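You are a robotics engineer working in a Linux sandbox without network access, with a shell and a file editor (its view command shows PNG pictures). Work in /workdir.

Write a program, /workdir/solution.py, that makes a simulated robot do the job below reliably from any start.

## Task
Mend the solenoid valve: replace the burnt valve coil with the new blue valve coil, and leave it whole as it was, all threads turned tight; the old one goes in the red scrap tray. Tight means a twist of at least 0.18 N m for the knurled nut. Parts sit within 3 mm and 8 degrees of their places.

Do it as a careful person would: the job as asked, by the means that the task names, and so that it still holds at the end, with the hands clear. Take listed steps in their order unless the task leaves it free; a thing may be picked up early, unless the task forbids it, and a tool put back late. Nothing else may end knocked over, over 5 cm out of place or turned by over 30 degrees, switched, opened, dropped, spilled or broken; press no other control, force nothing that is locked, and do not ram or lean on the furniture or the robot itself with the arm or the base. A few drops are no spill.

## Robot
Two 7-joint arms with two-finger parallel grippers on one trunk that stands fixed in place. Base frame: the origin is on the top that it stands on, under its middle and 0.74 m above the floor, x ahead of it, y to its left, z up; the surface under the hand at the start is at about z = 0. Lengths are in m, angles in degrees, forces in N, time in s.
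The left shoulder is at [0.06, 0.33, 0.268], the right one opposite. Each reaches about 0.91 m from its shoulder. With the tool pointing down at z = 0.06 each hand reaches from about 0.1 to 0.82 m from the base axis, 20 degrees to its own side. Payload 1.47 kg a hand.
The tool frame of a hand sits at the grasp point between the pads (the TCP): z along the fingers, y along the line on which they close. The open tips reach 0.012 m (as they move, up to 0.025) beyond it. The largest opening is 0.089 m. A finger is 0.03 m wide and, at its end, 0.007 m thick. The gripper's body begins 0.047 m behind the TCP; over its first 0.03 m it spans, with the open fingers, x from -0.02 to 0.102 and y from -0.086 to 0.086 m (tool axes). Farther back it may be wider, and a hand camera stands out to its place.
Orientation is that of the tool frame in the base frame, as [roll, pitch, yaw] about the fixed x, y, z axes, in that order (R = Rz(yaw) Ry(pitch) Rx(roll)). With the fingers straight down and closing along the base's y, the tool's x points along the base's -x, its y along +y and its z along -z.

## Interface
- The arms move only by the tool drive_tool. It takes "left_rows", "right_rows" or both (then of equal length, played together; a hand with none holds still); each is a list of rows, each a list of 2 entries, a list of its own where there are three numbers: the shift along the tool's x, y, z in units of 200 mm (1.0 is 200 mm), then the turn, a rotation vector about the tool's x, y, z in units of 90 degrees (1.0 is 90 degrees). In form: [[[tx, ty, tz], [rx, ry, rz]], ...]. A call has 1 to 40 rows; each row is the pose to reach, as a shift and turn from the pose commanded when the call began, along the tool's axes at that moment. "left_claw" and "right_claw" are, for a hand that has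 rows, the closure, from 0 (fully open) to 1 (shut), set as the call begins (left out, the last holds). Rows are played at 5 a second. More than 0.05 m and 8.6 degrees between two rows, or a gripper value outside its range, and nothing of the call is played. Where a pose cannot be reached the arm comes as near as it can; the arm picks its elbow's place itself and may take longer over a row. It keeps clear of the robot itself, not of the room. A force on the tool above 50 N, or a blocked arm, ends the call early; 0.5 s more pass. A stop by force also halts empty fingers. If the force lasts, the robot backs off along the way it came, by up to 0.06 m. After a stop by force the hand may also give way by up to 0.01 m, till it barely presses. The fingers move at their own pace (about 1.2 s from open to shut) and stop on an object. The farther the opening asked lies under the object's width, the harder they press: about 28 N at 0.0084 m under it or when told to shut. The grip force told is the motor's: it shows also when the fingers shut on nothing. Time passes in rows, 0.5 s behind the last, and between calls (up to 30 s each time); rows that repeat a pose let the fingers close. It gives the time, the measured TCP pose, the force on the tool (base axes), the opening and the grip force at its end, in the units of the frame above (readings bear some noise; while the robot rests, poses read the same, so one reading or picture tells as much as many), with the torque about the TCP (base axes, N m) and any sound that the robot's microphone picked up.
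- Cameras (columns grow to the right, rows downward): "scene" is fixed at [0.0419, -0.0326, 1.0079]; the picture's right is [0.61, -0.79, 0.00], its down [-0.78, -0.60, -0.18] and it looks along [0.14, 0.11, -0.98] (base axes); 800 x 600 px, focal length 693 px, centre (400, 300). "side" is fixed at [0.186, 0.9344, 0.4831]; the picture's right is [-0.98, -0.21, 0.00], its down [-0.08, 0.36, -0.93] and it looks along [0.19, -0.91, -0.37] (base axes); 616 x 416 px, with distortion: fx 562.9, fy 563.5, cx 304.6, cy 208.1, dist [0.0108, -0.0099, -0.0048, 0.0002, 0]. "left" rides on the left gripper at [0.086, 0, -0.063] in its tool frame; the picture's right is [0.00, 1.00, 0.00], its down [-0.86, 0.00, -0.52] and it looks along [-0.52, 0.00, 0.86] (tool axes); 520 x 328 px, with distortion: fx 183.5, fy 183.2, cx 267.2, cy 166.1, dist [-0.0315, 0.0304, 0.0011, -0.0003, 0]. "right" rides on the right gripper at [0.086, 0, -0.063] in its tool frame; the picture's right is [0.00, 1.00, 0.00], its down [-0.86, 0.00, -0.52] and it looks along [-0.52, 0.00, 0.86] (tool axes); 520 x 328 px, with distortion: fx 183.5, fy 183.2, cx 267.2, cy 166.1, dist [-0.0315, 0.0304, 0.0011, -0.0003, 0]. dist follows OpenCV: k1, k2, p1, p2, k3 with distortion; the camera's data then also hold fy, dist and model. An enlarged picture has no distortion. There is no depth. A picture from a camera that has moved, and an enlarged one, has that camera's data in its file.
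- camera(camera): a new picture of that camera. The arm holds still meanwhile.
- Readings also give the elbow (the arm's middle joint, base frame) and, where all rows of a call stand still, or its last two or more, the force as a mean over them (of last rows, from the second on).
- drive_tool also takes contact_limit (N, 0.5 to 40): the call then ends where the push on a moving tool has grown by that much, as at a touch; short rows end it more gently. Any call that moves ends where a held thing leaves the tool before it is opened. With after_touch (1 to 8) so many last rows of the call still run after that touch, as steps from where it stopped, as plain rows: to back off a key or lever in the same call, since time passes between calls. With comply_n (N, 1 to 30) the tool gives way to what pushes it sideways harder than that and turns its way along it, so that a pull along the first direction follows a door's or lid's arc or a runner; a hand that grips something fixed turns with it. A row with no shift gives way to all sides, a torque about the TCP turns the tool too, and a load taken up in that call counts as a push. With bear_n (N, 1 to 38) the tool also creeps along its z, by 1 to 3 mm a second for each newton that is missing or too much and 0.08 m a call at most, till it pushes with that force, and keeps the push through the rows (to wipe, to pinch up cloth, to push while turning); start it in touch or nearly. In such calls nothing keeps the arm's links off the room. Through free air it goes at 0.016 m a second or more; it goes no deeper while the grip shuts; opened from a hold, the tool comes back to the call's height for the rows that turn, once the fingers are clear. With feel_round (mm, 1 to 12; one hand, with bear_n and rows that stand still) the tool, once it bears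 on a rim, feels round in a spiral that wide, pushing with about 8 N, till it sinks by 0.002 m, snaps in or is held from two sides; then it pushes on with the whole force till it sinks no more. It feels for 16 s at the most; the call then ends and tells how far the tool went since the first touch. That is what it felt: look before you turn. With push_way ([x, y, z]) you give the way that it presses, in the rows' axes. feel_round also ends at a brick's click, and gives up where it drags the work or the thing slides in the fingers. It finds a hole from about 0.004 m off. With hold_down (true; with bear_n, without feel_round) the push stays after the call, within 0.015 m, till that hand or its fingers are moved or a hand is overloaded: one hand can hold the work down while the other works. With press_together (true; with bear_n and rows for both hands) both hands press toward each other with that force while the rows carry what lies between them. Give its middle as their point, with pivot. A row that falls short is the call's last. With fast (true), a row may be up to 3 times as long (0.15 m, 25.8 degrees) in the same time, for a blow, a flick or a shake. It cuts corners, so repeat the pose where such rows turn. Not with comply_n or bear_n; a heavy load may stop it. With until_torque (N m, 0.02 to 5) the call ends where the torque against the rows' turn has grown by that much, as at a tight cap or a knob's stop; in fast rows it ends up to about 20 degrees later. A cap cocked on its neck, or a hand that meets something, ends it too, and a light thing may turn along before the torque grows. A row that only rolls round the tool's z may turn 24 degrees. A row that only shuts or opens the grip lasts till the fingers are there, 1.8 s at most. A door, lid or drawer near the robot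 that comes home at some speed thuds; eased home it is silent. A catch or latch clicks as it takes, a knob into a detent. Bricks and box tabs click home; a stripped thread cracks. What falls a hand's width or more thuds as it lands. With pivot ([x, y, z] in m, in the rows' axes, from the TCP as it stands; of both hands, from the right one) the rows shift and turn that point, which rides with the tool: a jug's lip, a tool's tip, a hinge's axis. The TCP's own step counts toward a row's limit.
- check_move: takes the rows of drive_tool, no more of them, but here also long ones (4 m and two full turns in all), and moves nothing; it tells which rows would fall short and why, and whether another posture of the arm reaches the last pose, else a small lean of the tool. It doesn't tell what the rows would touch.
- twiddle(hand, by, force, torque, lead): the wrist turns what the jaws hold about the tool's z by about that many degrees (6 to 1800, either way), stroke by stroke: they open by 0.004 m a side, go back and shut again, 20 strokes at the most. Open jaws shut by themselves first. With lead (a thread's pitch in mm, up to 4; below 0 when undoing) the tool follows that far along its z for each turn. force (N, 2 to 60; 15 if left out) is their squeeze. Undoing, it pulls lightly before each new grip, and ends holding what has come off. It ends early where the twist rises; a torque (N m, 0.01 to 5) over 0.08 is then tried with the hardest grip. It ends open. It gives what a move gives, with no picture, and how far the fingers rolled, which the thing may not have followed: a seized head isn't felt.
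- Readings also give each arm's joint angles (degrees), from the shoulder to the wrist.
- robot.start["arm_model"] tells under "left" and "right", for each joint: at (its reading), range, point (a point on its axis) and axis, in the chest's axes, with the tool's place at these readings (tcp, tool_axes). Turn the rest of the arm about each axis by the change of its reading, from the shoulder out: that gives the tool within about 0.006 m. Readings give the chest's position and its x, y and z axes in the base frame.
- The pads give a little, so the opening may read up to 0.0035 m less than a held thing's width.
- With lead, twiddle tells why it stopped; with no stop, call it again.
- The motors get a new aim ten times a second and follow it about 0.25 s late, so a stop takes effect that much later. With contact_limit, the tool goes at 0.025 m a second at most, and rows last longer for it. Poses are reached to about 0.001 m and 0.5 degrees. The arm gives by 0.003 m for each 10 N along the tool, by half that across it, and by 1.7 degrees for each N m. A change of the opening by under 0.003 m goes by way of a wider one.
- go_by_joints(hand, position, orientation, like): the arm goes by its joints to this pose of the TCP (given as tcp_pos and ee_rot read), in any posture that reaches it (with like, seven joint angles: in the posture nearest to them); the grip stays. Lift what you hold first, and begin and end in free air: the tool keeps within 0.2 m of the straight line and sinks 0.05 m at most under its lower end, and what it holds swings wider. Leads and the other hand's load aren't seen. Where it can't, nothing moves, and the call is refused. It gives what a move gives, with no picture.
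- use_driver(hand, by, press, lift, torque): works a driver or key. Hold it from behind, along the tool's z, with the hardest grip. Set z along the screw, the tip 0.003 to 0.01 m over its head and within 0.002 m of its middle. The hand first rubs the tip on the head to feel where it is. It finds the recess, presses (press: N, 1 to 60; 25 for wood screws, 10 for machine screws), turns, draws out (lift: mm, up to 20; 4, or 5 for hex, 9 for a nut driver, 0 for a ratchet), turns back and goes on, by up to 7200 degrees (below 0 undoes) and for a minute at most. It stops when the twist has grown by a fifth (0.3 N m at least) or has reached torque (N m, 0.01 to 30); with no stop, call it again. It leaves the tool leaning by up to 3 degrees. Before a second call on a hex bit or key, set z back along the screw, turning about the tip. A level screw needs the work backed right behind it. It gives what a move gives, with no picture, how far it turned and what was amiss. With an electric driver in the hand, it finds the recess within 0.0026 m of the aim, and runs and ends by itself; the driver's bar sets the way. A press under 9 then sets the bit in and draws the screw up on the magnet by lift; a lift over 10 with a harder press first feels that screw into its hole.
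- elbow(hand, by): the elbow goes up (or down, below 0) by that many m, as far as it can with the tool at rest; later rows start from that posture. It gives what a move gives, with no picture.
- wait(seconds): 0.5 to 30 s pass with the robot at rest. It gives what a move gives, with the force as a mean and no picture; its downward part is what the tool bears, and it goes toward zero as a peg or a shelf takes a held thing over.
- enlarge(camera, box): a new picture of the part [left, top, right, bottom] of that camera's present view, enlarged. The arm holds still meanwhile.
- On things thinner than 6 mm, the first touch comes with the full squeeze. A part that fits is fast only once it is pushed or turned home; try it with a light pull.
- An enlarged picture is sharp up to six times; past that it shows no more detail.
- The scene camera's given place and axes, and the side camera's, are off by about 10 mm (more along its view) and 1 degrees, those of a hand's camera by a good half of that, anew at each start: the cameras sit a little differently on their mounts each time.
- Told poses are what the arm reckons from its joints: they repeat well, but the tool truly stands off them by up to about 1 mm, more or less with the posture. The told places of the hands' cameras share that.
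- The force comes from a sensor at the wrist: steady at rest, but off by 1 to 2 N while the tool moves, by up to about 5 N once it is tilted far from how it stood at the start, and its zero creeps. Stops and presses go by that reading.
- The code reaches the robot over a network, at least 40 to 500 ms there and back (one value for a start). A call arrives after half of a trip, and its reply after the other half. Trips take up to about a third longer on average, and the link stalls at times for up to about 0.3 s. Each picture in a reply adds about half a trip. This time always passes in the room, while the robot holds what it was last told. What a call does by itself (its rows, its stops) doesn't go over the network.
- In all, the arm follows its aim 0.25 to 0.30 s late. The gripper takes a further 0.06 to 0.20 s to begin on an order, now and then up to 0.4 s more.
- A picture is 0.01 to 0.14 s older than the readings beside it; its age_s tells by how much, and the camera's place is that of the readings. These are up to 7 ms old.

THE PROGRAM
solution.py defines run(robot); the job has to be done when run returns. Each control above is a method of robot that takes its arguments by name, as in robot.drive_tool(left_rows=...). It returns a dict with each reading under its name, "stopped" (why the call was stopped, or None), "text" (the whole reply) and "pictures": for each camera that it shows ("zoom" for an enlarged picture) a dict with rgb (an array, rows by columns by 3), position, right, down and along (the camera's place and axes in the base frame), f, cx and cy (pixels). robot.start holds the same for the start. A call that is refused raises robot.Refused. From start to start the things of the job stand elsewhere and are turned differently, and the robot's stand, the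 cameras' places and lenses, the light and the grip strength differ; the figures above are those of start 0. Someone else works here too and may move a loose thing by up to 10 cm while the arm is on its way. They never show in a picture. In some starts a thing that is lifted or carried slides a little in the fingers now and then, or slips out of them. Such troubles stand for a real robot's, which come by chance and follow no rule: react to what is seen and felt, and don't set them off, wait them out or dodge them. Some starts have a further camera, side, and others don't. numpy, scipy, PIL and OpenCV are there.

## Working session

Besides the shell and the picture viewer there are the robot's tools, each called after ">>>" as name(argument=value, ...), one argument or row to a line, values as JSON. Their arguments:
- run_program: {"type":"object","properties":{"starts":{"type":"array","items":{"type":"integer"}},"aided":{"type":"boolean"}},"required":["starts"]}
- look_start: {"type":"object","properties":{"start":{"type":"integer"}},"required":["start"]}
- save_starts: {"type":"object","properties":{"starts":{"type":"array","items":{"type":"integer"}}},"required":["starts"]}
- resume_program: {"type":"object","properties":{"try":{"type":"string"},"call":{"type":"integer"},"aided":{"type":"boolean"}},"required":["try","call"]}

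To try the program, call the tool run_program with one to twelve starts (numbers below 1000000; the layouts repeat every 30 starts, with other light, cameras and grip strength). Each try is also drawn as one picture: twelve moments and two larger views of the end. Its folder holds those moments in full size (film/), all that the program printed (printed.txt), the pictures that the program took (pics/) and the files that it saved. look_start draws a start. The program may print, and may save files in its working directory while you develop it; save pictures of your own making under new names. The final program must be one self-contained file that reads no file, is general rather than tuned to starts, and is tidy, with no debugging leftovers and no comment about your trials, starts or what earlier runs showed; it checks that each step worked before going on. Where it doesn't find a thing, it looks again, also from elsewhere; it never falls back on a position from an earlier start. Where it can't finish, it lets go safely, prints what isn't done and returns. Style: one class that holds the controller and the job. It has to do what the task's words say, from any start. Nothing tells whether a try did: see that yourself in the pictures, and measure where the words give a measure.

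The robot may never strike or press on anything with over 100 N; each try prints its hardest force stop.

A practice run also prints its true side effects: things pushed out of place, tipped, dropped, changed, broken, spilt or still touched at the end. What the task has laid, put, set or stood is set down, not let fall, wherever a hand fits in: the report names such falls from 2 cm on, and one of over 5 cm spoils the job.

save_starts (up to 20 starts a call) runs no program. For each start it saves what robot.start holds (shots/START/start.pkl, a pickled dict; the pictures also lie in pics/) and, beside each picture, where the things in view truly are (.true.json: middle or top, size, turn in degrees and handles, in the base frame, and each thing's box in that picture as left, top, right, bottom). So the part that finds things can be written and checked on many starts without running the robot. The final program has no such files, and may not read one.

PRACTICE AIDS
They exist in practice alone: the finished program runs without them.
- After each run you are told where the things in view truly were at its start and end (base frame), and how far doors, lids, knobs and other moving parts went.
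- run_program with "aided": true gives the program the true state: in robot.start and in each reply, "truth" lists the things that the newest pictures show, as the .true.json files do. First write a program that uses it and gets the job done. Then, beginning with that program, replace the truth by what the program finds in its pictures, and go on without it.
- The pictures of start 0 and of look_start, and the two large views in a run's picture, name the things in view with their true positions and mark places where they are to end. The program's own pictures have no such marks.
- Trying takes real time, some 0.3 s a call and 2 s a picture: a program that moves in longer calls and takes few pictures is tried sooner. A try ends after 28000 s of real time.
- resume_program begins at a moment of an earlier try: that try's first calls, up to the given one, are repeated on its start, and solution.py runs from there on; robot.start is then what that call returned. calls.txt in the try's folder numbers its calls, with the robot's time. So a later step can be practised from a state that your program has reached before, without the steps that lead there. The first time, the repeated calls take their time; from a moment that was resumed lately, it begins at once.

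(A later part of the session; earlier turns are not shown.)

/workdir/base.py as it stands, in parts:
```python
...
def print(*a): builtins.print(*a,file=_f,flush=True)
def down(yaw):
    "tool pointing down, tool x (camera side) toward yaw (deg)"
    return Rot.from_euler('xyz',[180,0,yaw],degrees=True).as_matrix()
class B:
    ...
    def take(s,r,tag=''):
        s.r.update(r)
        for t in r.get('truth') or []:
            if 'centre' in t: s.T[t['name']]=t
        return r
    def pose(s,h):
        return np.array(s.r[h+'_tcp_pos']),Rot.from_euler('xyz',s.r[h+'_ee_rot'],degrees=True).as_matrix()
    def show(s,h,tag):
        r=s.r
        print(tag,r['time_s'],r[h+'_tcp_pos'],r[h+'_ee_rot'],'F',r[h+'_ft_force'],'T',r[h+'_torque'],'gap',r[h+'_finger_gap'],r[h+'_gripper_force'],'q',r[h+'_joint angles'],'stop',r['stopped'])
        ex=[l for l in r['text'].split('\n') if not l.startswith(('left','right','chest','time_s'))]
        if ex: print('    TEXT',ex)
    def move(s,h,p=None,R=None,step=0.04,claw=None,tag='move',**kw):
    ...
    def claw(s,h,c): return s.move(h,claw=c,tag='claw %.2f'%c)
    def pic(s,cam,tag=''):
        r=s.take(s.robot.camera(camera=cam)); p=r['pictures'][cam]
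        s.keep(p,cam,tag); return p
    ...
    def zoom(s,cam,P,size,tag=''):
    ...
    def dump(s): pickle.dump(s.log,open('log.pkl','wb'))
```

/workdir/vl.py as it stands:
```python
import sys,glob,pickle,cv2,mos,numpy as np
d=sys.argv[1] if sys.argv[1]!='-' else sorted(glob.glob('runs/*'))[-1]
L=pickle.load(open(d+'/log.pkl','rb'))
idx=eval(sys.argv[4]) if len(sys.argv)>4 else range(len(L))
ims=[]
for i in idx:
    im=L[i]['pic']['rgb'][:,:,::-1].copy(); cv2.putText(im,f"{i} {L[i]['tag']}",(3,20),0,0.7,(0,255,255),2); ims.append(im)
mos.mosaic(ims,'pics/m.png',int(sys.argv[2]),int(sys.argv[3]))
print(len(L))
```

```bash
cd /workdir; d=$(ls -d runs/* | tail -1); cat $d/out.txt | cut -c1-260; python3 vl.py - 4 480
```

```text
tw 148.9 [0.2081, 0.0439, 0.1191] [179.9, -0.2, -140.2] F [0.7, 0.6, 0.4] T [-0.08, 0.13, 0.0] gap 0.0416 0.1 q [40.9, -3.5, 27.4, 140.1, 2.6, 43.3, -153.5] stop None
    TEXT ['fingers rolled: -720.0', 'strokes: 5']
{'name': 'knurled nut', 'centre': [0.208, 0.044, 0.1], 'size': [0.028, 0.028, 0.015], 'yaw': -62.0, 'tilt': 0, 'foot_top_z': [0.092, 0.107]}
tw 207.1 [0.2086, 0.0445, 0.1273] [-179.4, -0.2, -140.5] F [0.9, 0.6, -0.3] T [-0.09, 0.16, 0.0] gap 0.0276 28.2 q [40.8, -4.3, 27.6, 139.1, 2.2, 45.1, -152.7] stop it has come off its thread and is still held
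    TEXT ['fingers rolled: -720.0', 'strokes: 5', 'stopped: it has come off its thread and is still held']
{'name': 'knurled nut', 'centre': [0.209, 0.044, 0.108], 'size': [0.028, 0.028, 0.015], 'yaw': -62.0, 'tilt': 0, 'foot_top_z': [0.1, 0.115]}
move 208.9 [0.2088, 0.044, 0.1572] [-179.4, -0.2, -140.5] F [1.2, 0.6, -0.3] T [-0.09, 0.19, 0.0] gap 0.0276 27.8 q [41.0, -7.9, 27.0, 137.0, 4.1, 50.6, -154.3] stop None
move 210.7 [0.2796, -0.0195, 0.1496] [179.8, 0.2, -179.8] F [1.0, 0.7, -0.4] T [-0.1, 0.17, 0.01] gap 0.0276 27.5 q [32.5, -11.9, 21.9, 142.6, 5.9, 48.3, -130.0] stop None
move 212.0 [0.2798, -0.0205, 0.0405] [179.8, 0.2, -179.7] F [0.8, 0.8, 0.0] T [-0.12, 0.15, -0.01] gap 0.0276 28.2 q [31.4, 5.1, 22.6, 147.9, -4.4, 27.2, -122.4] stop None
move 214.4 [0.2802, -0.02, 0.0276] [179.8, 0.2, -179.7] F [0.8, 0.8, 0.2] T [-0.1, 0.16, 0.01] gap 0.0276 27.6 q [31.7, 7.8, 21.9, 147.9, -7.1, 24.8, -120.5] stop stopped in row 9 (right hand): the force on the tool changed by as much as was asked; the command
    TEXT ["stopped in row 9 (right hand): the force on the tool changed by as much as was asked; the commanded pose now lies on the row's line, as far along as the tool got"]
claw 0.30 215.7 [0.2802, -0.02, 0.0276] [179.8, 0.2, -179.7] F [0.9, 0.7, 0.0] T [-0.1, 0.16, 0.0] gap 0.0623 0.0 q [31.7, 7.8, 21.9, 147.9, -7.1, 24.8, -120.5] stop None
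move 217.1 [0.2791, -0.0205, 0.1499] [179.7, 0.3, -179.7] F [0.8, 0.6, 0.0] T [-0.09, 0.16, 0.0] gap 0.0623 0.1 q [31.6, -12.3, 22.9, 142.8, 6.3, 48.3, -130.5] stop None
move 218.3 [0.2089, 0.0452, 0.1497] [-179.6, 0.1, 165.9] F [0.8, 0.8, 0.3] T [-0.11, 0.14, 0.01] gap 0.0623 0.0 q [35.2, -7.3, 32.8, 137.4, 5.0, 49.2, -101.3] stop None
move 220.3 [0.2072, 0.0434, 0.0822] [-179.6, 0.0, 166.0] F [1.0, 0.8, 0.3] T [-0.11, 0.18, 0.0] gap 0.0623 0.0 q [34.9, 2.1, 33.5, 141.9, -2.0, 36.7, -96.0] stop None
claw 1.00 221.7 [0.2077, 0.0439, 0.0823] [-179.7, 0.0, 166.0] F [0.6, 0.5, 0.7] T [-0.13, 0.16, 0.01] gap 0.0399 27.9 q [34.9, 2.2, 33.5, 141.8, -2.1, 36.7, -96.0] stop None
claw 1.00 222.4 [0.2077, 0.0439, 0.0823] [-179.7, 0.0, 166.0] F [0.6, 0.4, 0.6] T [-0.13, 0.16, 0.0] gap 0.0399 27.7 q [34.9, 2.2, 33.5, 141.8, -2.1, 36.7, -96.0] stop None
move 225.8 [0.2084, 0.0437, 0.1447] [-179.7, 0.0, 166.0] F [0.9, 0.7, -1.6] T [-0.11, 0.16, 0.0] gap 0.0399 28.0 q [35.2, -7.1, 32.8, 138.2, 5.1, 48.2, -101.5] stop None
{'solenoid valve': {'name': 'solenoid valve', 'centre': [0.208, 0.044, 0.049], 'size': [0.14, 0.1, 0.097], 'yaw': -104.0, 'tilt': 0, 'foot_top_z': [0.0, 0.097]}, 'blue valve coil': {'name': 'blue valve coil', 'centre': [0.286, 0.185, 0.019], 'size': [0.04, 0.0
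11
```

View /workdir/pics/m.png

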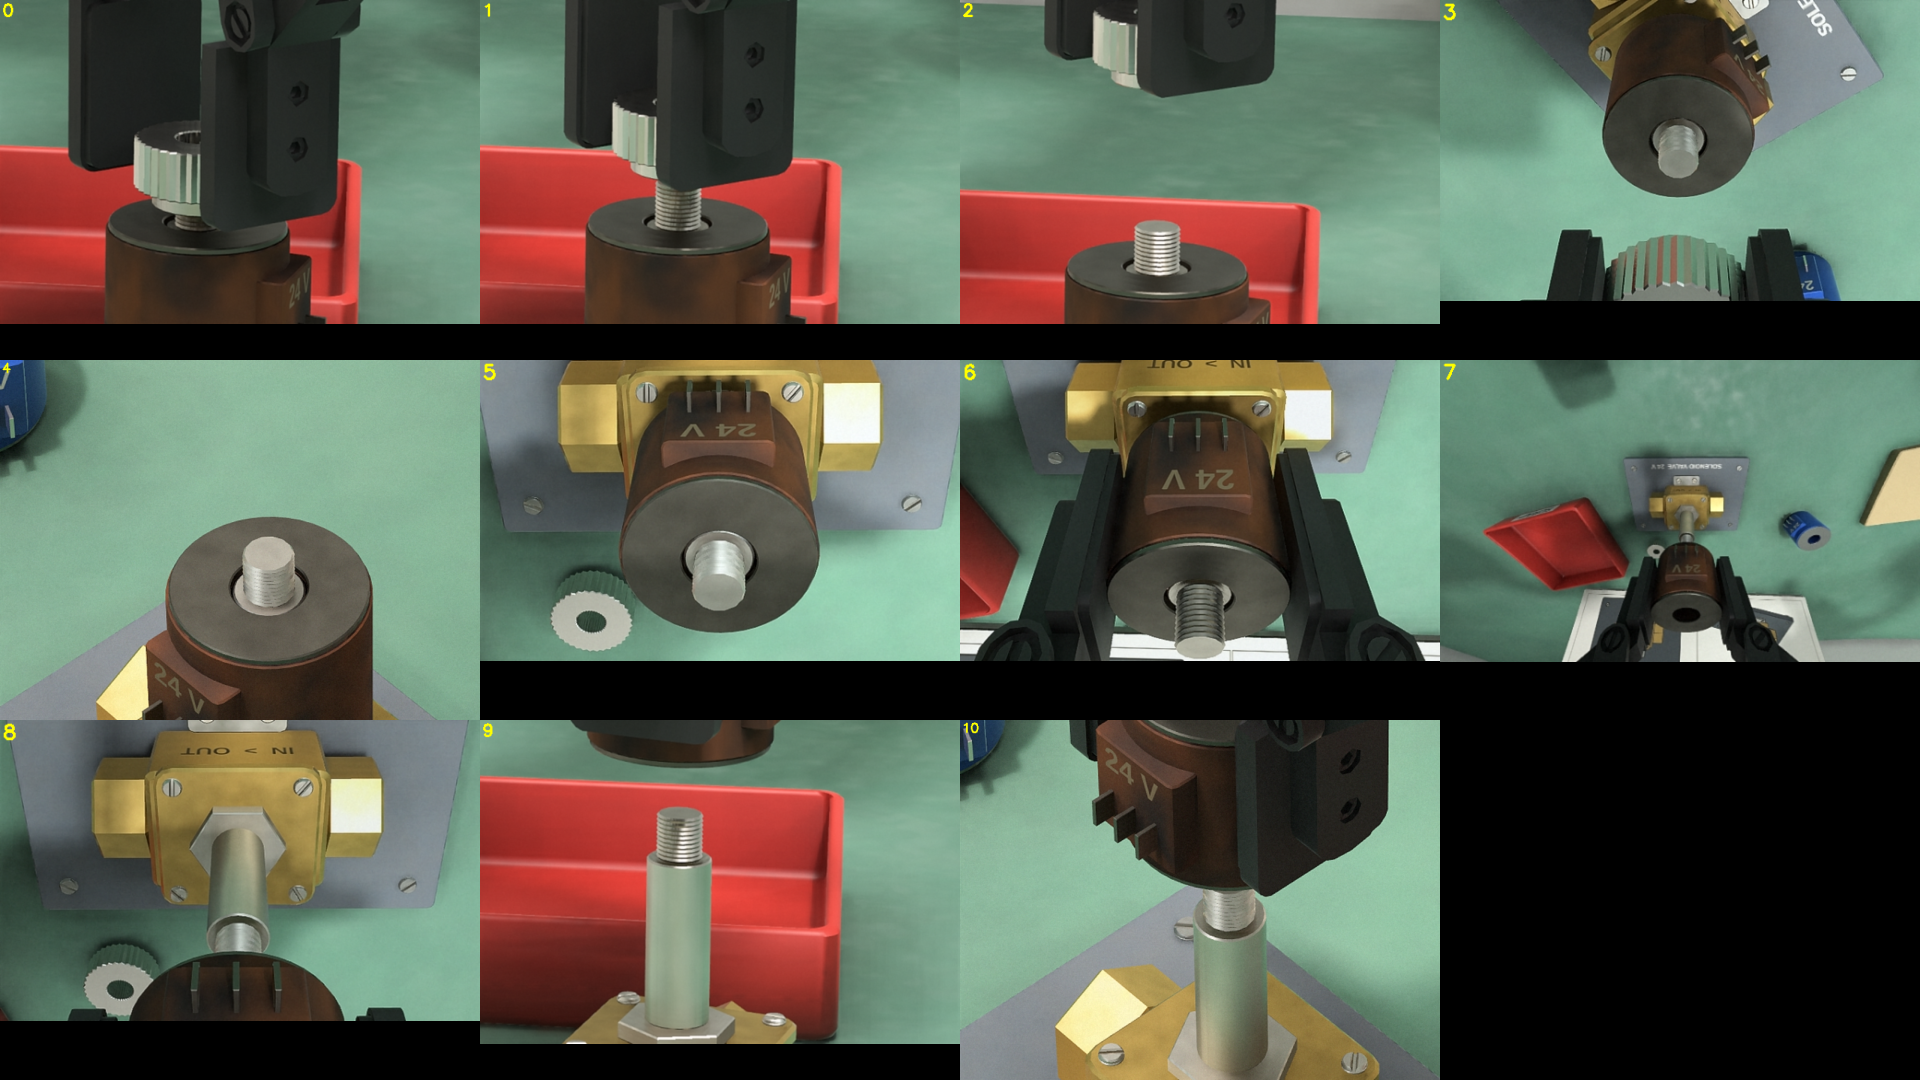

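```bash
cd /workdir; cat > e3.py <<'E'
def run(robot):
    b=B(robot); h='right'
    b.take(robot.wait(seconds=0.5))
    x,y=0.208,0.044
    still=[[[0,0,0],[0,0,0]]]
    b.move(h,[0.244,-0.143,0.145],down(182))
    b.move(h,[0.244,-0.143,0.05])
    b.move(h,[0.244,-0.143,0.03],step=0.002,contact_limit=3)
    b.claw(h,0.35); b.pic(h)
    b.move(h,[0.244,-0.143,0.17])
    c=[0.2882,0.1878]
    b.move(h,c+[0.17],down(232)); b.move(h,c+[0.1],down(232)); b.zoom(h,c+[0.02],0.07)
    b.move(h,c+[0.036],step=0.01); b.move(h,c+[0.036],down(232))
    b.claw(h,1);b.zoom(h,c+[0.02],0.07)
    b.move(h,c+[0.15]); b.move(h,[x,y,0.15],down(166)); b.move(h,[x+0.0012,y,0.138],down(166)); b.zoom(h,[x,y,0.11],0.08)
    print(b.T['blue valve coil'])
    b.move(h,[x+0.0012,y,0.08],step=0.002,contact_limit=3)
    b.take(robot.drive_tool(right_rows=still*3,bear_n=8,feel_round=3)); b.show(h,'feel')
    b.zoom('side',[x,y,0.08],0.1)
    print(b.T['blue valve coil'])
    p,R=b.pose(h)
    b.move(h,[p[0],p[1],0.08],step=0.002,contact_limit=5)
    b.claw(h,0.3); b.move(h,[x,y,0.15],step=0.02); b.zoom(h,[x,y,0.08],0.08)
    print(b.T['blue valve coil'])
    b.move(h,[0.28,-0.02,0.15],down(180));b.move(h,[0.28,-0.02,0.04]);b.move(h,[0.28,-0.02,0.0276]); b.claw(h,1)
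    b.move(h,[0.28,-0.02,0.15]); b.move(h,[x,y,0.15]); b.move(h,[x+0.001,y,0.13],down(180)); b.zoom(h,[x,y,0.1],0.06)
    b.move(h,[x+0.001,y,0.11],step=0.001,contact_limit=3)
    b.take(robot.drive_tool(right_rows=still*3,bear_n=6,feel_round=2)); b.show(h,'feel')
    b.zoom(h,[x,y,0.1],0.06); print(b.T['knurled nut'])
    b.dump()
    for i in range(5):
        r=b.take(robot.twiddle(hand=h,by=720,lead=1.0,force=15,torque=0.25)); b.show(h,'tw')
        b.zoom('side',[x,y,0.1],0.07)
        print(b.T['knurled nut'],b.T['blue valve coil']['yaw'])
        if r['stopped']: break
    b.dump()
E
cat base.py e3.py > solution.py; tail -1 runs/006_start4/calls.txt | cut -c1-200
```

```text
59 226.1 s enlarge
```

>>> resume_program(
  try="006_start4",
  call=59,
  aided=true,
)

```text
start 4: the program ran to its end; ended at 459 s after 45 calls; force stops 0; side effects: none; picture: runs/007_start4/film.png
truly, at the start (base frame, m): solenoid valve middle [0.208, 0.044, 0.049], turned -104.0 degrees; blue valve coil middle [0.286, 0.185, 0.019], turned -38.0 degrees; knurled nut middle [0.208, 0.044, 0.095], turned -104.0 degrees; burnt valve coil middle [0.205, 0.045, 0.069], turned -104.0 degrees; red scrap tray top [0.244, -0.143, 0.004], turned 92.0 degrees; valve leaflet middle [0.502, -0.014, 0.133], turned -107.0 degrees; red scrap tray middle [0.244, -0.143, 0.015], turned -88.0 degrees; spares board middle [0.261, 0.324, 0.005], turned -93.0 degrees
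truly, at the end (base frame, m): solenoid valve middle [0.207, 0.042, 0.049], turned -106.0 degrees; blue valve coil middle [0.286, 0.185, 0.019], turned -38.0 degrees; knurled nut middle [0.207, 0.042, 0.096], turned -104.0 degrees; burnt valve coil middle [0.24, -0.143, 0.023], turned -88.0 degrees; red scrap tray top [0.244, -0.143, 0.004], turned 92.0 degrees; red scrap tray middle [0.244, -0.143, 0.015], turned -88.0 degrees; valve leaflet middle [0.502, -0.014, 0.133], turned -107.0 degrees; spares board middle [0.261, 0.324, 0.005], turned -93.0 degrees
```

```bash
cd /workdir; d=$(ls -d runs/* | tail -1); cat $d/out.txt | sed 's/ q \[[^]]*\]//' | cut -c1-330; python3 vl.py - 4 400
```

```text
move 229.5 [0.2439, -0.1426, 0.1454] [180.0, -0.3, -178.4] F [1.0, 0.8, -1.4] T [-0.11, 0.16, 0.0] gap 0.0399 27.5 stop None
move 230.7 [0.2441, -0.1427, 0.0502] [180.0, -0.3, -178.4] F [0.6, 0.5, -1.2] T [-0.08, 0.12, 0.0] gap 0.0399 27.7 stop None
move 233.1 [0.2437, -0.1431, 0.0364] [180.0, -0.3, -178.4] F [0.7, 0.6, 0.0] T [-0.15, 0.12, -0.01] gap 0.0399 28.5 stop stopped in row 9 (right hand): the force on the tool changed by as much as was asked; the commanded pose now lies on the row's line, as far along as the tool got
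    TEXT ["stopped in row 9 (right hand): the force on the tool changed by as much as was asked; the commanded pose now lies on the row's line, as far along as the tool got"]
claw 0.35 234.4 [0.2437, -0.1431, 0.0363] [180.0, -0.3, -178.4] F [1.0, 0.8, 0.2] T [-0.11, 0.17, 0.0] gap 0.0581 0.0 stop None
move 236.0 [0.2442, -0.1435, 0.1705] [180.0, -0.3, -178.4] F [0.8, 0.8, 0.1] T [-0.13, 0.14, 0.0] gap 0.0581 0.1 stop None
move 239.3 [0.2851, 0.1785, 0.1684] [180.0, 0.1, -129.3] F [1.0, 0.7, 0.3] T [-0.1, 0.17, 0.0] gap 0.0581 0.0 stop None
move 240.0 [0.2861, 0.1801, 0.1541] [-180.0, 0.1, -128.8] F [0.8, 0.7, 0.0] T [-0.1, 0.14, 0.0] gap 0.0581 0.1 stop None
move 240.9 [0.2862, 0.18, 0.154] [-180.0, 0.1, -128.9] F [0.8, 0.9, 0.2] T [-0.14, 0.15, 0.0] gap 0.0581 0.0 stop None
move 241.6 [0.2862, 0.18, 0.154] [-180.0, 0.1, -128.9] F [0.9, 1.0, 0.2] T [-0.15, 0.16, -0.01] gap 0.0581 0.1 stop None
claw 1.00 243.4 [0.2862, 0.18, 0.1539] [180.0, 0.1, -128.8] F [0.7, 0.9, 0.2] T [-0.13, 0.14, -0.01] gap 0.0 20.8 stop None
move 244.3 [0.2862, 0.18, 0.1539] [180.0, 0.1, -128.8] F [0.8, 0.8, 0.2] T [-0.12, 0.14, 0.0] gap 0.0 20.5 stop None
move 247.4 [0.2078, 0.0454, 0.1506] [180.0, -0.1, 165.9] F [0.7, 0.7, 0.3] T [-0.11, 0.13, -0.01] gap 0.0 21.2 stop None
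move 248.2 [0.2092, 0.0442, 0.1375] [-179.7, 0.3, 165.9] F [0.8, 0.8, 0.2] T [-0.12, 0.15, 0.0] gap 0.0 20.2 stop None
{'name': 'blue valve coil', 'centre': [0.286, 0.185, 0.019], 'size': [0.04, 0.047, 0.038], 'yaw': -38.0, 'tilt': 0, 'foot_top_z': [0.0, 0.038]}
move 250.9 [0.2093, 0.0442, 0.1212] [-179.7, 0.2, 165.9] F [0.6, 0.4, 0.9] T [-0.11, 0.14, 0.0] gap 0.0 20.5 stop stopped in row 11 (right hand): the force on the tool changed by as much as was asked; the commanded pose now lies on the row's line, as far along as the tool got
    TEXT ["stopped in row 11 (right hand): the force on the tool changed by as much as was asked; the commanded pose now lies on the row's line, as far along as the tool got"]
feel 267.9 [0.2077, 0.0487, 0.1213] [-179.8, 0.2, 166.0] F [-2.8, -2.0, 8.8] T [-0.23, 0.2, -0.01] gap 0.0 20.4 stop None
    TEXT ['the right tool went since the first touch: [-0.0017, 0.0046, 0.0]']
{'name': 'blue valve coil', 'centre': [0.286, 0.185, 0.019], 'size': [0.04, 0.047, 0.038], 'yaw': -38.0, 'tilt': 0, 'foot_top_z': [0.0, 0.038]}
move 269.1 [0.208, 0.0488, 0.1214] [-179.7, 0.3, 165.9] F [1.1, 0.5, 0.7] T [-0.11, 0.13, -0.01] gap 0.0 21.3 stop stopped in row 2 (right hand): the force on the tool changed by as much as was asked; the commanded pose now lies on the row's line, as far along as the tool got
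    TEXT ["stopped in row 2 (right hand): the force on the tool changed by as much as was asked; the commanded pose now lies on the row's line, as far along as the tool got"]
claw 0.30 270.8 [0.2086, 0.0483, 0.1209] [-179.8, 0.3, 165.9] F [0.9, 0.8, 0.2] T [-0.12, 0.15, 0.0] gap 0.0623 0.1 stop None
move 271.8 [0.208, 0.0431, 0.1504] [-179.9, 0.3, 165.9] F [0.7, 0.9, 0.2] T [-0.14, 0.13, 0.0] gap 0.0623 0.1 stop None
{'name': 'blue valve coil', 'centre': [0.286, 0.185, 0.019], 'size': [0.04, 0.047, 0.038], 'yaw': -38.0, 'tilt': 0, 'foot_top_z': [0.0, 0.038]}
move 273.1 [0.2799, -0.0193, 0.1496] [179.9, -0.5, -179.8] F [1.2, 0.8, 0.1] T [-0.12, 0.18, 0.0] gap 0.0623 0.1 stop None
move 274.2 [0.2807, -0.0208, 0.0404] [-179.9, -0.3, -180.0] F [0.8, 0.9, 0.2] T [-0.15, 0.14, -0.01] gap 0.0623 0.1 stop None
move 275.0 [0.2807, -0.0188, 0.0271] [179.9, -0.2, 180.0] F [0.8, 0.8, 0.3] T [-0.12, 0.15, 0.0] gap 0.0623 0.2 stop None
claw 1.00 276.6 [0.2806, -0.0191, 0.027] [179.9, -0.2, 180.0] F [0.9, 0.9, 0.3] T [-0.13, 0.16, 0.0] gap 0.0273 27.8 stop None
move 277.9 [0.28, -0.0202, 0.151] [179.9, -0.2, 180.0] F [0.7, 1.1, 0.2] T [-0.16, 0.13, -0.01] gap 0.0273 28.5 stop None
move 279.9 [0.2076, 0.0434, 0.1487] [179.9, -0.2, 180.0] F [0.8, 1.0, 0.2] T [-0.15, 0.14, -0.01] gap 0.0273 27.2 stop None
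move 280.6 [0.2093, 0.044, 0.1306] [179.9, -0.2, 180.0] F [0.8, 1.0, 0.2] T [-0.17, 0.14, 0.0] gap 0.0273 27.9 stop None
move 283.4 [0.2091, 0.0437, 0.121] [179.9, -0.2, 180.0] F [-0.5, -0.3, 1.3] T [-0.14, 0.16, 0.0] gap 0.0273 28.5 stop stopped in row 11 (right hand): the force on the tool changed by as much as was asked; the commanded pose now lies on the row's line, as far along as the tool got
    TEXT ["stopped in row 11 (right hand): the force on the tool changed by as much as was asked; the commanded pose now lies on the row's line, as far along as the tool got"]
feel 300.6 [0.2074, 0.0423, 0.1201] [180.0, 0.2, -179.8] F [0.0, 4.4, 2.9] T [-0.25, 0.24, -0.03] gap 0.0276 28.2 stop None
    TEXT ['the right tool went since the first touch: [-0.0015, -0.0016, -0.0008]']
{'name': 'knurled nut', 'centre': [0.207, 0.042, 0.102], 'size': [0.028, 0.028, 0.015], 'yaw': -100.0, 'tilt': 0, 'foot_top_z': [0.094, 0.109]}
tw 342.3 [0.2075, 0.0423, 0.1178] [179.6, -0.4, -1.0] F [0.7, 0.7, 0.1] T [-0.1, 0.12, -0.01] gap 0.0413 0.1 stop None
    TEXT ['fingers rolled: 720.0', 'strokes: 5']
{'name': 'knurled nut', 'centre': [0.207, 0.042, 0.1], 'size': [0.028, 0.028, 0.015], 'yaw': -100.0, 'tilt': 0, 'foot_top_z': [0.092, 0.107]} -38.0
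tw 395.2 [0.2072, 0.0425, 0.1165] [179.5, -0.5, -1.0] F [0.8, 0.6, 0.0] T [-0.09, 0.15, -0.01] gap 0.0416 0.1 stop None
    TEXT ['fingers rolled: 720.0', 'strokes: 6']
{'name': 'knurled nut', 'centre': [0.207, 0.042, 0.098], 'size': [0.028, 0.028, 0.015], 'yaw': -100.0, 'tilt': 0, 'foot_top_z': [0.09, 0.105]} -38.0
tw 446.3 [0.2068, 0.0427, 0.1139] [178.9, -0.9, -0.7] F [1.0, 0.5, -0.1] T [-0.07, 0.18, -0.01] gap 0.0416 0.0 stop None
    TEXT ['fingers rolled: 720.0', 'strokes: 6']
{'name': 'knurled nut', 'centre': [0.207, 0.042, 0.096], 'size': [0.028, 0.028, 0.015], 'yaw': -100.0, 'tilt': 0, 'foot_top_z': [0.088, 0.103]} -38.0
tw 458.8 [0.2064, 0.0423, 0.1136] [179.3, -0.8, -8.6] F [1.0, 0.5, -0.1] T [-0.07, 0.17, -0.01] gap 0.0413 0.1 stop the twist at the wrist rose to the torque asked for
    TEXT ['fingers rolled: 1.0', 'strokes: 2', 'stopped: the twist at the wrist rose to the torque asked for']
{'name': 'knurled nut', 'centre': [0.207, 0.042, 0.096], 'size': [0.028, 0.028, 0.015], 'yaw': -104.0, 'tilt': 0, 'foot_top_z': [0.088, 0.103]} -38.0
12
```

```bash
cd /workdir; cat >> base.py <<'E'
    def rho(s,h):
        p,R=s.pose(h); az=np.degrees(np.arctan2(p[1]-SH[h],p[0]-0.06)); yaw=np.degrees(np.arctan2(R[1,0],R[0,0]))
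        q=s.r[h+'_joint angles'][6]*(1 if h=='left' else -1)
        return q+(yaw-az-q+180)%360-180,az
    def go(s,h,p,rho,check=True,tag='go'):
        p0,R0=s.pose(h); r0,az0=s.rho(h); p=np.array(p,float)
        if rho is None: rho=r0
        az=np.degrees(np.arctan2(p[1]-SH[h],p[0]-0.06)); y0=az0+r0; y1=az+rho
        n=int(max(1,np.ceil(np.linalg.norm(p-p0)/0.04),np.ceil(abs(y1-y0)/8))); n=min(n,40)
        rows=[]
        for k in range(1,n+1):
            rows.append([(R0.T@(p-p0)*k/n/0.2).tolist(),(Rot.from_matrix(R0.T@down(y0+(y1-y0)*k/n)).as_rotvec(degrees=True)/90).tolist()])
        if check:
            c=s.robot.check_move(**{h+'_rows':rows}); print('CHECK',{k:v for k,v in c.items() if k not in('truth','pictures')})
        try:
            s.take(s.robot.drive_tool(**{h+'_rows':rows}))
        except s.robot.Refused as e: print('REFUSED',e)
        s.show(h,tag+' %s %.0f'%(p,rho))
SH={'left':0.33,'right':-0.33}
E
cat > e4.py <<'E'
def run(robot):
    b=B(robot)
    for h,sg in(('left',1),('right',-1)):
        p,R=b.pose(h); b.move(h,[0.34,p[1]+0.03*sg,0.35])
        b.go(h,[0.34,0.43*sg,0.32],70*sg)
    for c in ('left','right','scene','side'):
        if c in robot.start['pictures']: b.pic(c,'survey')
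    V=np.array(b.T['solenoid valve']['centre']); C=np.array(b.T['blue valve coil']['centre'])
    for h,sg in(('right',-1),('left',1)):
        b.go(h,[V[0],V[1],0.2],70*sg)
        for rho,z in((70*sg,0.2),(0,0.15),(-70*sg,0.17)):
            b.go(h,[V[0],V[1],z],rho)
            b.zoom(h,[V[0],V[1],0.03],0.17,'valve'); b.zoom(h,[V[0],V[1],0.09],0.06,'top')
        if h=='left':
            b.go(h,[C[0],C[1],0.17],-70)
            for rho in (-70,0,70):
                b.go(h,[C[0],C[1],0.15],rho); b.zoom(h,C,0.09,'coil')
            b.pic(h,'coilwide')
        b.go(h,[0.34,0.43*sg,0.32],70*sg)
    b.dump()
E
cat base.py e4.py > solution.py
```

```text
(no output)
```

>>> run_program(
  starts=[0,1,2,18,21,26,28,29],
  aided=true,
)

```text
start 0: the program ran to its end; ended at 51 s after 54 calls; force stops 0; side effects: none; picture: runs/008_start0/film.png
truly, at the start (base frame, m): solenoid valve middle [0.186, 0.078, 0.049], turned -105.0 degrees; blue valve coil middle [0.311, 0.31, 0.018], turned 108.0 degrees; knurled nut middle [0.186, 0.078, 0.095], turned -105.0 degrees; burnt valve coil middle [0.182, 0.079, 0.069], turned -105.0 degrees; red scrap tray top [0.241, -0.117, 0.004], turned 95.0 degrees; valve leaflet middle [0.539, 0.079, 0.133], turned -82.0 degrees; red scrap tray middle [0.241, -0.117, 0.015], turned -85.0 degrees; spares board middle [0.233, 0.286, 0.005], turned -74.0 degrees
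truly, at the end (base frame, m): solenoid valve middle [0.186, 0.078, 0.049], turned -105.0 degrees; blue valve coil middle [0.311, 0.31, 0.018], turned 108.0 degrees; knurled nut middle [0.186, 0.078, 0.095], turned -105.0 degrees; burnt valve coil middle [0.182, 0.079, 0.069], turned -105.0 degrees; red scrap tray top [0.241, -0.117, 0.004], turned 95.0 degrees; spares board middle [0.233, 0.286, 0.005], turned -74.0 degrees

start 1: the program ran to its end; ended at 72 s after 54 calls; force stops 0; side effects: none; picture: runs/008_start1/film.png
truly, at the start (base frame, m): solenoid valve middle [0.153, 0.032, 0.049], turned -82.0 degrees; blue valve coil middle [0.227, 0.295, 0.019], turned -84.0 degrees; knurled nut middle [0.153, 0.032, 0.095], turned -82.0 degrees; burnt valve coil middle [0.149, 0.031, 0.069], turned -82.0 degrees; red scrap tray top [0.159, -0.143, 0.004], turned 83.0 degrees; valve leaflet middle [0.458, 0.087, 0.133], turned -87.0 degrees; spares board middle [0.174, 0.232, 0.005], turned -102.0 degrees
truly, at the end (base frame, m): solenoid valve middle [0.153, 0.032, 0.049], turned -82.0 degrees; blue valve coil middle [0.227, 0.295, 0.019], turned -84.0 degrees; knurled nut middle [0.153, 0.032, 0.095], turned -82.0 degrees; burnt valve coil middle [0.149, 0.031, 0.069], turned -82.0 degrees; red scrap tray top [0.159, -0.143, 0.004], turned 83.0 degrees; spares board middle [0.174, 0.232, 0.005], turned -102.0 degrees; valve leaflet middle [0.458, 0.087, 0.133], turned -87.0 degrees

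start 2: the program ran to its end; ended at 50 s after 54 calls; force stops 2, the hardest at 71 N; side effects: none; picture: runs/008_start2/film.png
truly, at the start (base frame, m): solenoid valve middle [0.191, 0.162, 0.049], turned -101.0 degrees; blue valve coil middle [0.221, 0.331, 0.024], turned 13.0 degrees; knurled nut middle [0.191, 0.162, 0.095], turned -101.0 degrees; burnt valve coil middle [0.188, 0.163, 0.069], turned -101.0 degrees; red scrap tray top [0.175, -0.06, 0.004], turned 76.0 degrees; valve leaflet middle [0.463, 0.313, 0.133], turned -84.0 degrees; spares board middle [0.195, 0.392, 0.005], turned -80.0 degrees; red scrap tray middle [0.175, -0.06, 0.015], turned -104.0 degrees
truly, at the end (base frame, m): solenoid valve middle [0.191, 0.162, 0.049], turned -101.0 degrees; blue valve coil middle [0.221, 0.331, 0.024], turned 13.0 degrees; knurled nut middle [0.191, 0.162, 0.095], turned -101.0 degrees; burnt valve coil middle [0.188, 0.163, 0.069], turned -101.0 degrees; red scrap tray top [0.175, -0.06, 0.004], turned 76.0 degrees; valve leaflet middle [0.463, 0.313, 0.133], turned -84.0 degrees; spares board middle [0.195, 0.392, 0.005], turned -80.0 degrees

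start 18: the program ran to its end; ended at 60 s after 54 calls; force stops 0; side effects: none; picture: runs/008_start18/film.png
truly, at the start (base frame, m): solenoid valve middle [0.229, 0.134, 0.049], turned -79.0 degrees; blue valve coil middle [0.11, 0.22, 0.019], turned -2.0 degrees; knurled nut middle [0.229, 0.134, 0.095], turned -79.0 degrees; burnt valve coil middle [0.226, 0.134, 0.069], turned -79.0 degrees; red scrap tray top [0.265, -0.112, 0.004], turned 104.0 degrees; valve leaflet middle [0.501, 0.114, 0.133], turned -89.0 degrees; red scrap tray middle [0.265, -0.112, 0.015], turned -76.0 degrees; spares board middle [0.213, 0.302, 0.005], turned -107.0 degrees
truly, at the end (base frame, m): solenoid valve middle [0.229, 0.134, 0.049], turned -79.0 degrees; blue valve coil middle [0.11, 0.22, 0.019], turned -2.0 degrees; knurled nut middle [0.229, 0.134, 0.095], turned -79.0 degrees; burnt valve coil middle [0.226, 0.134, 0.069], turned -79.0 degrees; red scrap tray top [0.265, -0.112, 0.004], turned 104.0 degrees; spares board middle [0.213, 0.302, 0.005], turned -107.0 degrees; red scrap tray middle [0.265, -0.112, 0.015], turned -76.0 degrees; valve leaflet middle [0.501, 0.114, 0.133], turned -89.0 degrees

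start 21: the program ran to its end; ended at 49 s after 54 calls; force stops 1, the hardest at 74 N; side effects: none; picture: runs/008_start21/film.png
truly, at the start (base frame, m): solenoid valve middle [0.358, 0.167, 0.049], turned -129.0 degrees; blue valve coil middle [0.396, 0.33, 0.023], turned 76.0 degrees; knurled nut middle [0.358, 0.167, 0.095], turned -129.0 degrees; burnt valve coil middle [0.355, 0.169, 0.069], turned -129.0 degrees; red scrap tray top [0.367, -0.046, 0.004], turned 105.0 degrees; red scrap tray middle [0.367, -0.046, 0.015], turned -75.0 degrees; spares board middle [0.32, 0.366, 0.005], turned -83.0 degrees; valve leaflet middle [0.58, 0.205, 0.133], turned -88.0 degrees
truly, at the end (base frame, m): solenoid valve middle [0.358, 0.167, 0.049], turned -129.0 degrees; blue valve coil middle [0.396, 0.33, 0.023], turned 76.0 degrees; knurled nut middle [0.358, 0.167, 0.095], turned -129.0 degrees; burnt valve coil middle [0.355, 0.169, 0.069], turned -129.0 degrees; red scrap tray top [0.367, -0.046, 0.004], turned 105.0 degrees; red scrap tray middle [0.367, -0.046, 0.015], turned -75.0 degrees; spares board middle [0.32, 0.366, 0.005], turned -83.0 degrees; valve leaflet middle [0.58, 0.205, 0.133], turned -88.0 degrees

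start 26: the program ran to its end; ended at 49 s after 54 calls; force stops 0; side effects: none; picture: runs/008_start26/film.png
truly, at the start (base frame, m): solenoid valve middle [0.174, -0.198, 0.049], turned -30.0 degrees; blue valve coil middle [0.306, 0.13, 0.024], turned 71.0 degrees; knurled nut middle [0.174, -0.198, 0.095], turned -30.0 degrees; burnt valve coil middle [0.173, -0.202, 0.069], turned -30.0 degrees; red scrap tray top [0.358, -0.4, 0.004], turned 86.0 degrees; valve leaflet middle [0.595, -0.216, 0.133], turned -91.0 degrees; spares board middle [0.334, 0.059, 0.005], turned -94.0 degrees; red scrap tray middle [0.358, -0.4, 0.015], turned -94.0 degrees
truly, at the end (base frame, m): solenoid valve middle [0.174, -0.198, 0.049], turned -30.0 degrees; blue valve coil middle [0.306, 0.13, 0.024], turned 71.0 degrees; knurled nut middle [0.174, -0.198, 0.095], turned -30.0 degrees; burnt valve coil middle [0.173, -0.202, 0.069], turned -30.0 degrees; red scrap tray top [0.358, -0.4, 0.004], turned 86.0 degrees; red scrap tray middle [0.358, -0.4, 0.015], turned -94.0 degrees; valve leaflet middle [0.595, -0.216, 0.133], turned -91.0 degrees

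start 28: the program ran to its end; ended at 75 s after 54 calls; force stops 0; side effects: none; picture: runs/008_start28/film.png
truly, at the start (base frame, m): solenoid valve middle [0.236, 0.061, 0.049], turned -84.0 degrees; blue valve coil middle [0.297, 0.239, 0.024], turned -64.0 degrees; knurled nut middle [0.236, 0.061, 0.095], turned -84.0 degrees; burnt valve coil middle [0.232, 0.061, 0.069], turned -84.0 degrees; red scrap tray top [0.373, -0.182, 0.004], turned 112.0 degrees; valve leaflet middle [0.582, 0.155, 0.133], turned -86.0 degrees; spares board middle [0.363, 0.28, 0.005], turned -56.0 degrees; red scrap tray middle [0.373, -0.182, 0.015], turned -68.0 degrees
truly, at the end (base frame, m): solenoid valve middle [0.236, 0.061, 0.049], turned -84.0 degrees; blue valve coil middle [0.297, 0.239, 0.024], turned -64.0 degrees; knurled nut middle [0.236, 0.061, 0.095], turned -84.0 degrees; burnt valve coil middle [0.232, 0.061, 0.069], turned -84.0 degrees; red scrap tray top [0.373, -0.182, 0.004], turned 112.0 degrees; spares board middle [0.363, 0.28, 0.005], turned -56.0 degrees; red scrap tray middle [0.373, -0.182, 0.015], turned -68.0 degrees; valve leaflet middle [0.582, 0.155, 0.133], turned -86.0 degrees

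start 29: the program ran to its end; ended at 70 s after 54 calls; force stops 0; side effects: none; picture: runs/008_start29/film.png
truly, at the start (base frame, m): solenoid valve middle [0.263, 0.145, 0.049], turned -52.0 degrees; blue valve coil middle [0.298, 0.267, 0.026], turned 99.0 degrees; knurled nut middle [0.263, 0.145, 0.095], turned -52.0 degrees; burnt valve coil middle [0.26, 0.143, 0.069], turned -52.0 degrees; red scrap tray top [0.34, -0.117, 0.004], turned 89.0 degrees; valve leaflet middle [0.55, 0.2, 0.133], turned -99.0 degrees; red scrap tray middle [0.34, -0.117, 0.015], turned -91.0 degrees; spares board middle [0.323, 0.335, 0.005], turned -70.0 degrees
truly, at the end (base frame, m): solenoid valve middle [0.263, 0.145, 0.049], turned -52.0 degrees; blue valve coil middle [0.298, 0.267, 0.026], turned 99.0 degrees; knurled nut middle [0.263, 0.145, 0.095], turned -52.0 degrees; burnt valve coil middle [0.26, 0.143, 0.069], turned -52.0 degrees; red scrap tray top [0.34, -0.117, 0.004], turned 89.0 degrees; red scrap tray middle [0.34, -0.117, 0.015], turned -91.0 degrees; spares board middle [0.323, 0.335, 0.005], turned -70.0 degrees; valve leaflet middle [0.55, 0.2, 0.133], turned -99.0 degrees
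```

```bash
cd /workdir; cat runs/*_start1/out.txt | sed 's/ F \[.*gap/ gap/' | cut -c1-400; cat runs/*/out.txt | grep -E "CHECK|REFUSED" | cut -c1-600 | sort | uniq -c | sort -rn | head
```

```text
move 0.9 [0.3401, 0.3252, 0.3499] [-179.9, 0.2, 180.0] gap 0.0889 0.1 q [59.6, -52.1, -33.8, 128.4, -26.4, 97.4, -146.5] stop None
CHECK {'stopped': None, 'text': "left hand would fall short: row 23, 24, 25, 26, 27, 28, 29, 30, 31, 32, 33, 34 (row 23: the arm would meet the robot's body; short by 0.001 m and 100.0 degrees; another posture of the arm reaches the last pose)", 'left hand would fall short': "row 23, 24, 25, 26, 27, 28, 29, 30, 31, 32, 33, 34 (row 23: the arm would meet the robot's body; short by 0.001 m and 100.0
go [0.34 0.43 0.32] 70 9.1 [0.3402, 0.4306, 0.3202] [-179.7, -0.1, 89.6] gap 0.0889 0.1 q [-18.9, -35.5, -0.5, 133.3, -0.5, 82.4, 70.4] stop None
move 10.9 [0.3389, -0.1287, 0.3497] [180.0, 0.1, -179.9] gap 0.0889 0.2 q [26.8, -26.2, 6.9, 121.8, 3.0, 84.1, -147.3] stop None
CHECK {'stopped': None, 'text': "right hand would fall short: row 23, 24, 25, 26, 27, 28, 29, 30, 31, 32, 33, 34 (row 23: the arm would meet the robot's body; short by 0.002 m and 85.0 degrees; another posture of the arm reaches the last pose)", 'right hand would fall short': "row 23, 24, 25, 26, 27, 28, 29, 30, 31, 32, 33, 34 (row 23: the arm would meet the robot's body; short by 0.002 m and 85.0
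go [ 0.34 -0.43  0.32] -70 19.0 [0.3406, -0.4298, 0.3201] [179.7, 0.2, -89.9] gap 0.0889 0.1 q [-52.9, -39.5, 23.4, 132.6, 14.7, 85.0, 54.1] stop None
CHECK {'stopped': None, 'text': 'every row is in reach', 'every row is in reach': ''}
go [0.153 0.032 0.2  ] -70 24.8 [0.1512, 0.0315, 0.1975] [179.7, -0.1, 5.7] gap 0.0889 0.1 q [-7.7, -57.7, 66.4, 134.5, 51.0, 82.4, 27.9] stop None
CHECK {'stopped': None, 'text': 'every row is in reach', 'every row is in reach': ''}
go [0.153 0.032 0.2  ] -70 26.1 [0.1535, 0.0322, 0.2] [179.8, -0.1, 5.6] gap 0.0889 0.1 q [-8.1, -57.4, 66.2, 134.2, 50.8, 82.4, 27.8] stop None
CHECK {'stopped': None, 'text': 'every row is in reach', 'every row is in reach': ''}
go [0.153 0.032 0.15 ] 0 30.1 [0.1525, 0.0314, 0.15] [-179.9, -0.1, 75.7] gap 0.0889 0.1 q [-1.3, -41.5, 71.1, 140.6, 44.5, 63.7, -35.0] stop None
CHECK {'stopped': None, 'text': 'every row is in reach', 'every row is in reach': ''}
go [0.153 0.032 0.17 ] 70 33.9 [0.1538, 0.0321, 0.1702] [179.8, -0.2, 145.8] gap 0.0889 0.0 q [11.1, -29.7, 60.4, 140.5, 30.4, 58.8, -94.7] stop None
CHECK {'stopped': None, 'text': "right hand would fall short: row 23, 24, 25, 26, 27, 28, 29, 30 (row 23: the arm would meet the robot's body; short by 0.002 m and 39.0 degrees; another posture of the arm reaches the last pose)", 'right hand would fall short': "row 23, 24, 25, 26, 27, 28, 29, 30 (row 23: the arm would meet the robot's body; short by 0.002 m and 39.0 degrees; another posture of the
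go [ 0.34 -0.43  0.32] -70 42.1 [0.3379, -0.4304, 0.3214] [179.9, 0.1, -90.1] gap 0.0889 0.1 q [-71.1, -46.8, 33.7, 132.1, 23.9, 89.6, 43.3] stop None
CHECK {'stopped': None, 'text': 'every row is in reach', 'every row is in reach': ''}
go [0.153 0.032 0.2  ] 70 45.9 [0.1525, 0.0318, 0.1992] [-179.8, -0.2, -2.7] gap 0.0889 0.2 q [27.8, -39.1, 40.1, 148.0, 26.1, 66.2, 47.1] stop None
CHECK {'stopped': None, 'text': 'every row is in reach', 'every row is in reach': ''}
go [0.153 0.032 0.2  ] 70 47.4 [0.1536, 0.0318, 0.2004] [179.9, 0.1, -2.7] gap 0.0889 0.0 q [27.9, -39.1, 39.7, 148.0, 26.2, 66.4, 46.8] stop None
CHECK {'stopped': None, 'text': 'every row is in reach', 'every row is in reach': ''}
go [0.153 0.032 0.15 ] 0 51.4 [0.1524, 0.0326, 0.1491] [179.9, 0.3, -72.5] gap 0.0889 0.1 q [42.4, -28.6, 30.3, 154.2, 17.8, 52.7, -14.1] stop None
CHECK {'stopped': None, 'text': 'every row is in reach', 'every row is in reach': ''}
go [0.153 0.032 0.17 ] -70 55.4 [0.1532, 0.0322, 0.1708] [-179.7, -0.3, -143.1] gap 0.0889 0.0 q [56.4, -28.8, 15.6, 152.8, 9.3, 55.0, -78.2] stop None
CHECK {'stopped': None, 'text': 'every row is in reach', 'every row is in reach': ''}
go [0.227 0.295 0.17 ] -70 59.4 [0.2247, 0.295, 0.1704] [-179.6, 0.0, -81.4] gap 0.0889 0.1 q [18.4, -71.3, -5.7, 173.1, -5.6, 77.9, -63.7] stop None
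CHECK {'stopped': None, 'text': 'every row is in reach', 'every row is in reach': ''}
go [0.227 0.295 0.15 ] -70 60.9 [0.2281, 0.2956, 0.1505] [179.8, 0.2, -81.9] gap 0.0889 0.0 q [18.0, -68.9, -6.6, 175.6, -6.6, 73.5, -64.4] stop None
CHECK {'stopped': None, 'text': 'every row is in reach', 'every row is in reach': ''}
go [0.227 0.295 0.15 ] 0 64.4 [0.227, 0.2948, 0.1497] [-180.0, 0.1, -11.8] gap 0.0889 0.0 q [2.6, -69.7, 9.9, 175.7, 9.6, 74.1, -8.5] stop None
CHECK {'stopped': None, 'text': 'every row is in reach', 'every row is in reach': ''}
go [0.227 0.295 0.15 ] 70 68.0 [0.227, 0.2945, 0.1499] [179.7, -0.3, 58.1] gap 0.0889 0.1 q [-13.1, -75.2, 25.9, 175.0, 25.3, 79.3, 47.2] stop None
CHECK {'stopped': None, 'text': 'every row is in reach', 'every row is in reach': ''}
go [0.34 0.43 0.32] 70 71.6 [0.3405, 0.4309, 0.3194] [-179.8, 0.1, 89.8] gap 0.0889 0.1 q [-44.6, -37.6, 17.7, 133.1, 10.8, 83.6, 58.1] stop None
     99 CHECK {'stopped': None, 'text': 'every row is in reach', 'every row is in reach': ''}
      1 CHECK {'stopped': None, 'text': 'right hand would fall short: row 3, 4, 5, 6, 7, 8, 9 (row 3: the arm would meet the other arm; short by 0.005 m and 6.0 degrees; another posture of the arm reaches the last pose)', 'right hand would fall short': 'row 3, 4, 5, 6, 7, 8, 9 (row 3: the arm would meet the other arm; short by 0.005 m and 6.0 degrees; another posture of the arm reaches the last pose)'}
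      1 CHECK {'stopped': None, 'text': 'right hand would fall short: row 1, 2, 3, 4, 5, 6, 7, 8, 9, 10, 11, 12, 13, 14, 15, 16 (row 1: the arm would meet the other arm; short by 0.001 m and 8.0 degrees; no clear posture reaches the last pose from here; it does with the tool turned by [-5.0, 30.0, 0.0] degrees about the base axes)', 'right hand would fall short': 'row 1, 2, 3, 4, 5, 6, 7, 8, 9, 10, 11, 12, 13, 14, 15, 16 (row 1: the arm would meet the other arm; short by 0.001 m and 8.0 degrees; no clear posture reaches the last pose from here; it does with the tool turned by [-5.0, 30.0, 0.0] degrees
      1 CHECK {'stopped': None, 'text': 'left hand would fall short: row 17 (row 17: the arm would meet the other arm; short by 0.007 m and 1.0 degrees; no clear posture reaches the last pose from here; it does with the tool turned by [-9.0, 12.0, 0.0] degrees about the base axes)', 'left hand would fall short': 'row 17 (row 17: the arm would meet the other arm; short by 0.007 m and 1.0 degrees; no clear posture reaches the last pose from here; it does with the tool turned by [-9.0, 12.0, 0.0] degrees about the base axes)'}
      1 CHECK {'stopped': None, 'text': 'left hand would fall short: row 1, 2, 3, 4, 5, 6, 7, 8, 9, 10, 11, 12, 13, 14, 15, 16, 17, 18 (row 1: the arm would meet the other arm; short by 0.002 m and 8.0 degrees; no clear posture reaches the last pose from here)', 'left hand would fall short': 'row 1, 2, 3, 4, 5, 6, 7, 8, 9, 10, 11, 12, 13, 14, 15, 16, 17, 18 (row 1: the arm would meet the other arm; short by 0.002 m and 8.0 degrees; no clear posture reaches the last pose from here)'}
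      1 CHECK {'stopped': None, 'text': 'left hand would fall short: row 1, 2, 3, 4, 5, 6, 7, 8, 9 (row 1: the arm would meet the other arm; short by 0.005 m and 7.0 degrees; no clear posture reaches the last pose from here; it does with the tool turned by [-15.0, -3.0, 0.0] degrees about the base axes)', 'left hand would fall short': 'row 1, 2, 3, 4, 5, 6, 7, 8, 9 (row 1: the arm would meet the other arm; short by 0.005 m and 7.0 degrees; no clear posture reaches the last pose from here; it does with the tool turned by [-15.0, -3.0, 0.0] degrees about the base axes)'}
      1 CHECK {'stopped': None, 'text': 'left hand would fall short: row 1 (row 1: the arm would meet the other arm; short by 0.007 m and 2.0 degrees; no clear posture reaches the last pose from here; it does with the tool turned by [-9.0, 12.0, 0.0] degrees about the base axes)', 'left hand would fall short': 'row 1 (row 1: the arm would meet the other arm; short by 0.007 m and 2.0 degrees; no clear posture reaches the last pose from here; it does with the tool turned by [-9.0, 12.0, 0.0] degrees about the base axes)'}
      1 CHECK {'stopped': None, 'text': "right hand would fall short: row 24, 25, 26, 27, 28, 29, 30 (row 24: the arm would meet the robot's body; short by 0.002 m and 37.0 degrees; another posture of the arm reaches the last pose)", 'right hand would fall short': "row 24, 25, 26, 27, 28, 29, 30 (row 24: the arm would meet the robot's body; short by 0.002 m and 37.0 degrees; another posture of the arm reaches the last pose)"}
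      1 CHECK {'stopped': None, 'text': "right hand would fall short: row 24, 25, 26, 27, 28, 29 (row 24: the arm would meet the robot's body; short by 0.002 m and 36.0 degrees; another posture of the arm reaches the last pose)", 'right hand would fall short': "row 24, 25, 26, 27, 28, 29 (row 24: the arm would meet the robot's body; short by 0.002 m and 36.0 degrees; another posture of the arm reaches the last pose)"}
      1 CHECK {'stopped': None, 'text': "right hand would fall short: row 24, 25, 26, 27, 28, 29 (row 24: the arm would meet the robot's body; short by 0.002 m and 35.0 degrees; another posture of the arm reaches the last pose)", 'right hand would fall short': "row 24, 25, 26, 27, 28, 29 (row 24: the arm would meet the robot's body; short by 0.002 m and 35.0 degrees; another posture of the arm reaches the last pose)"}
```

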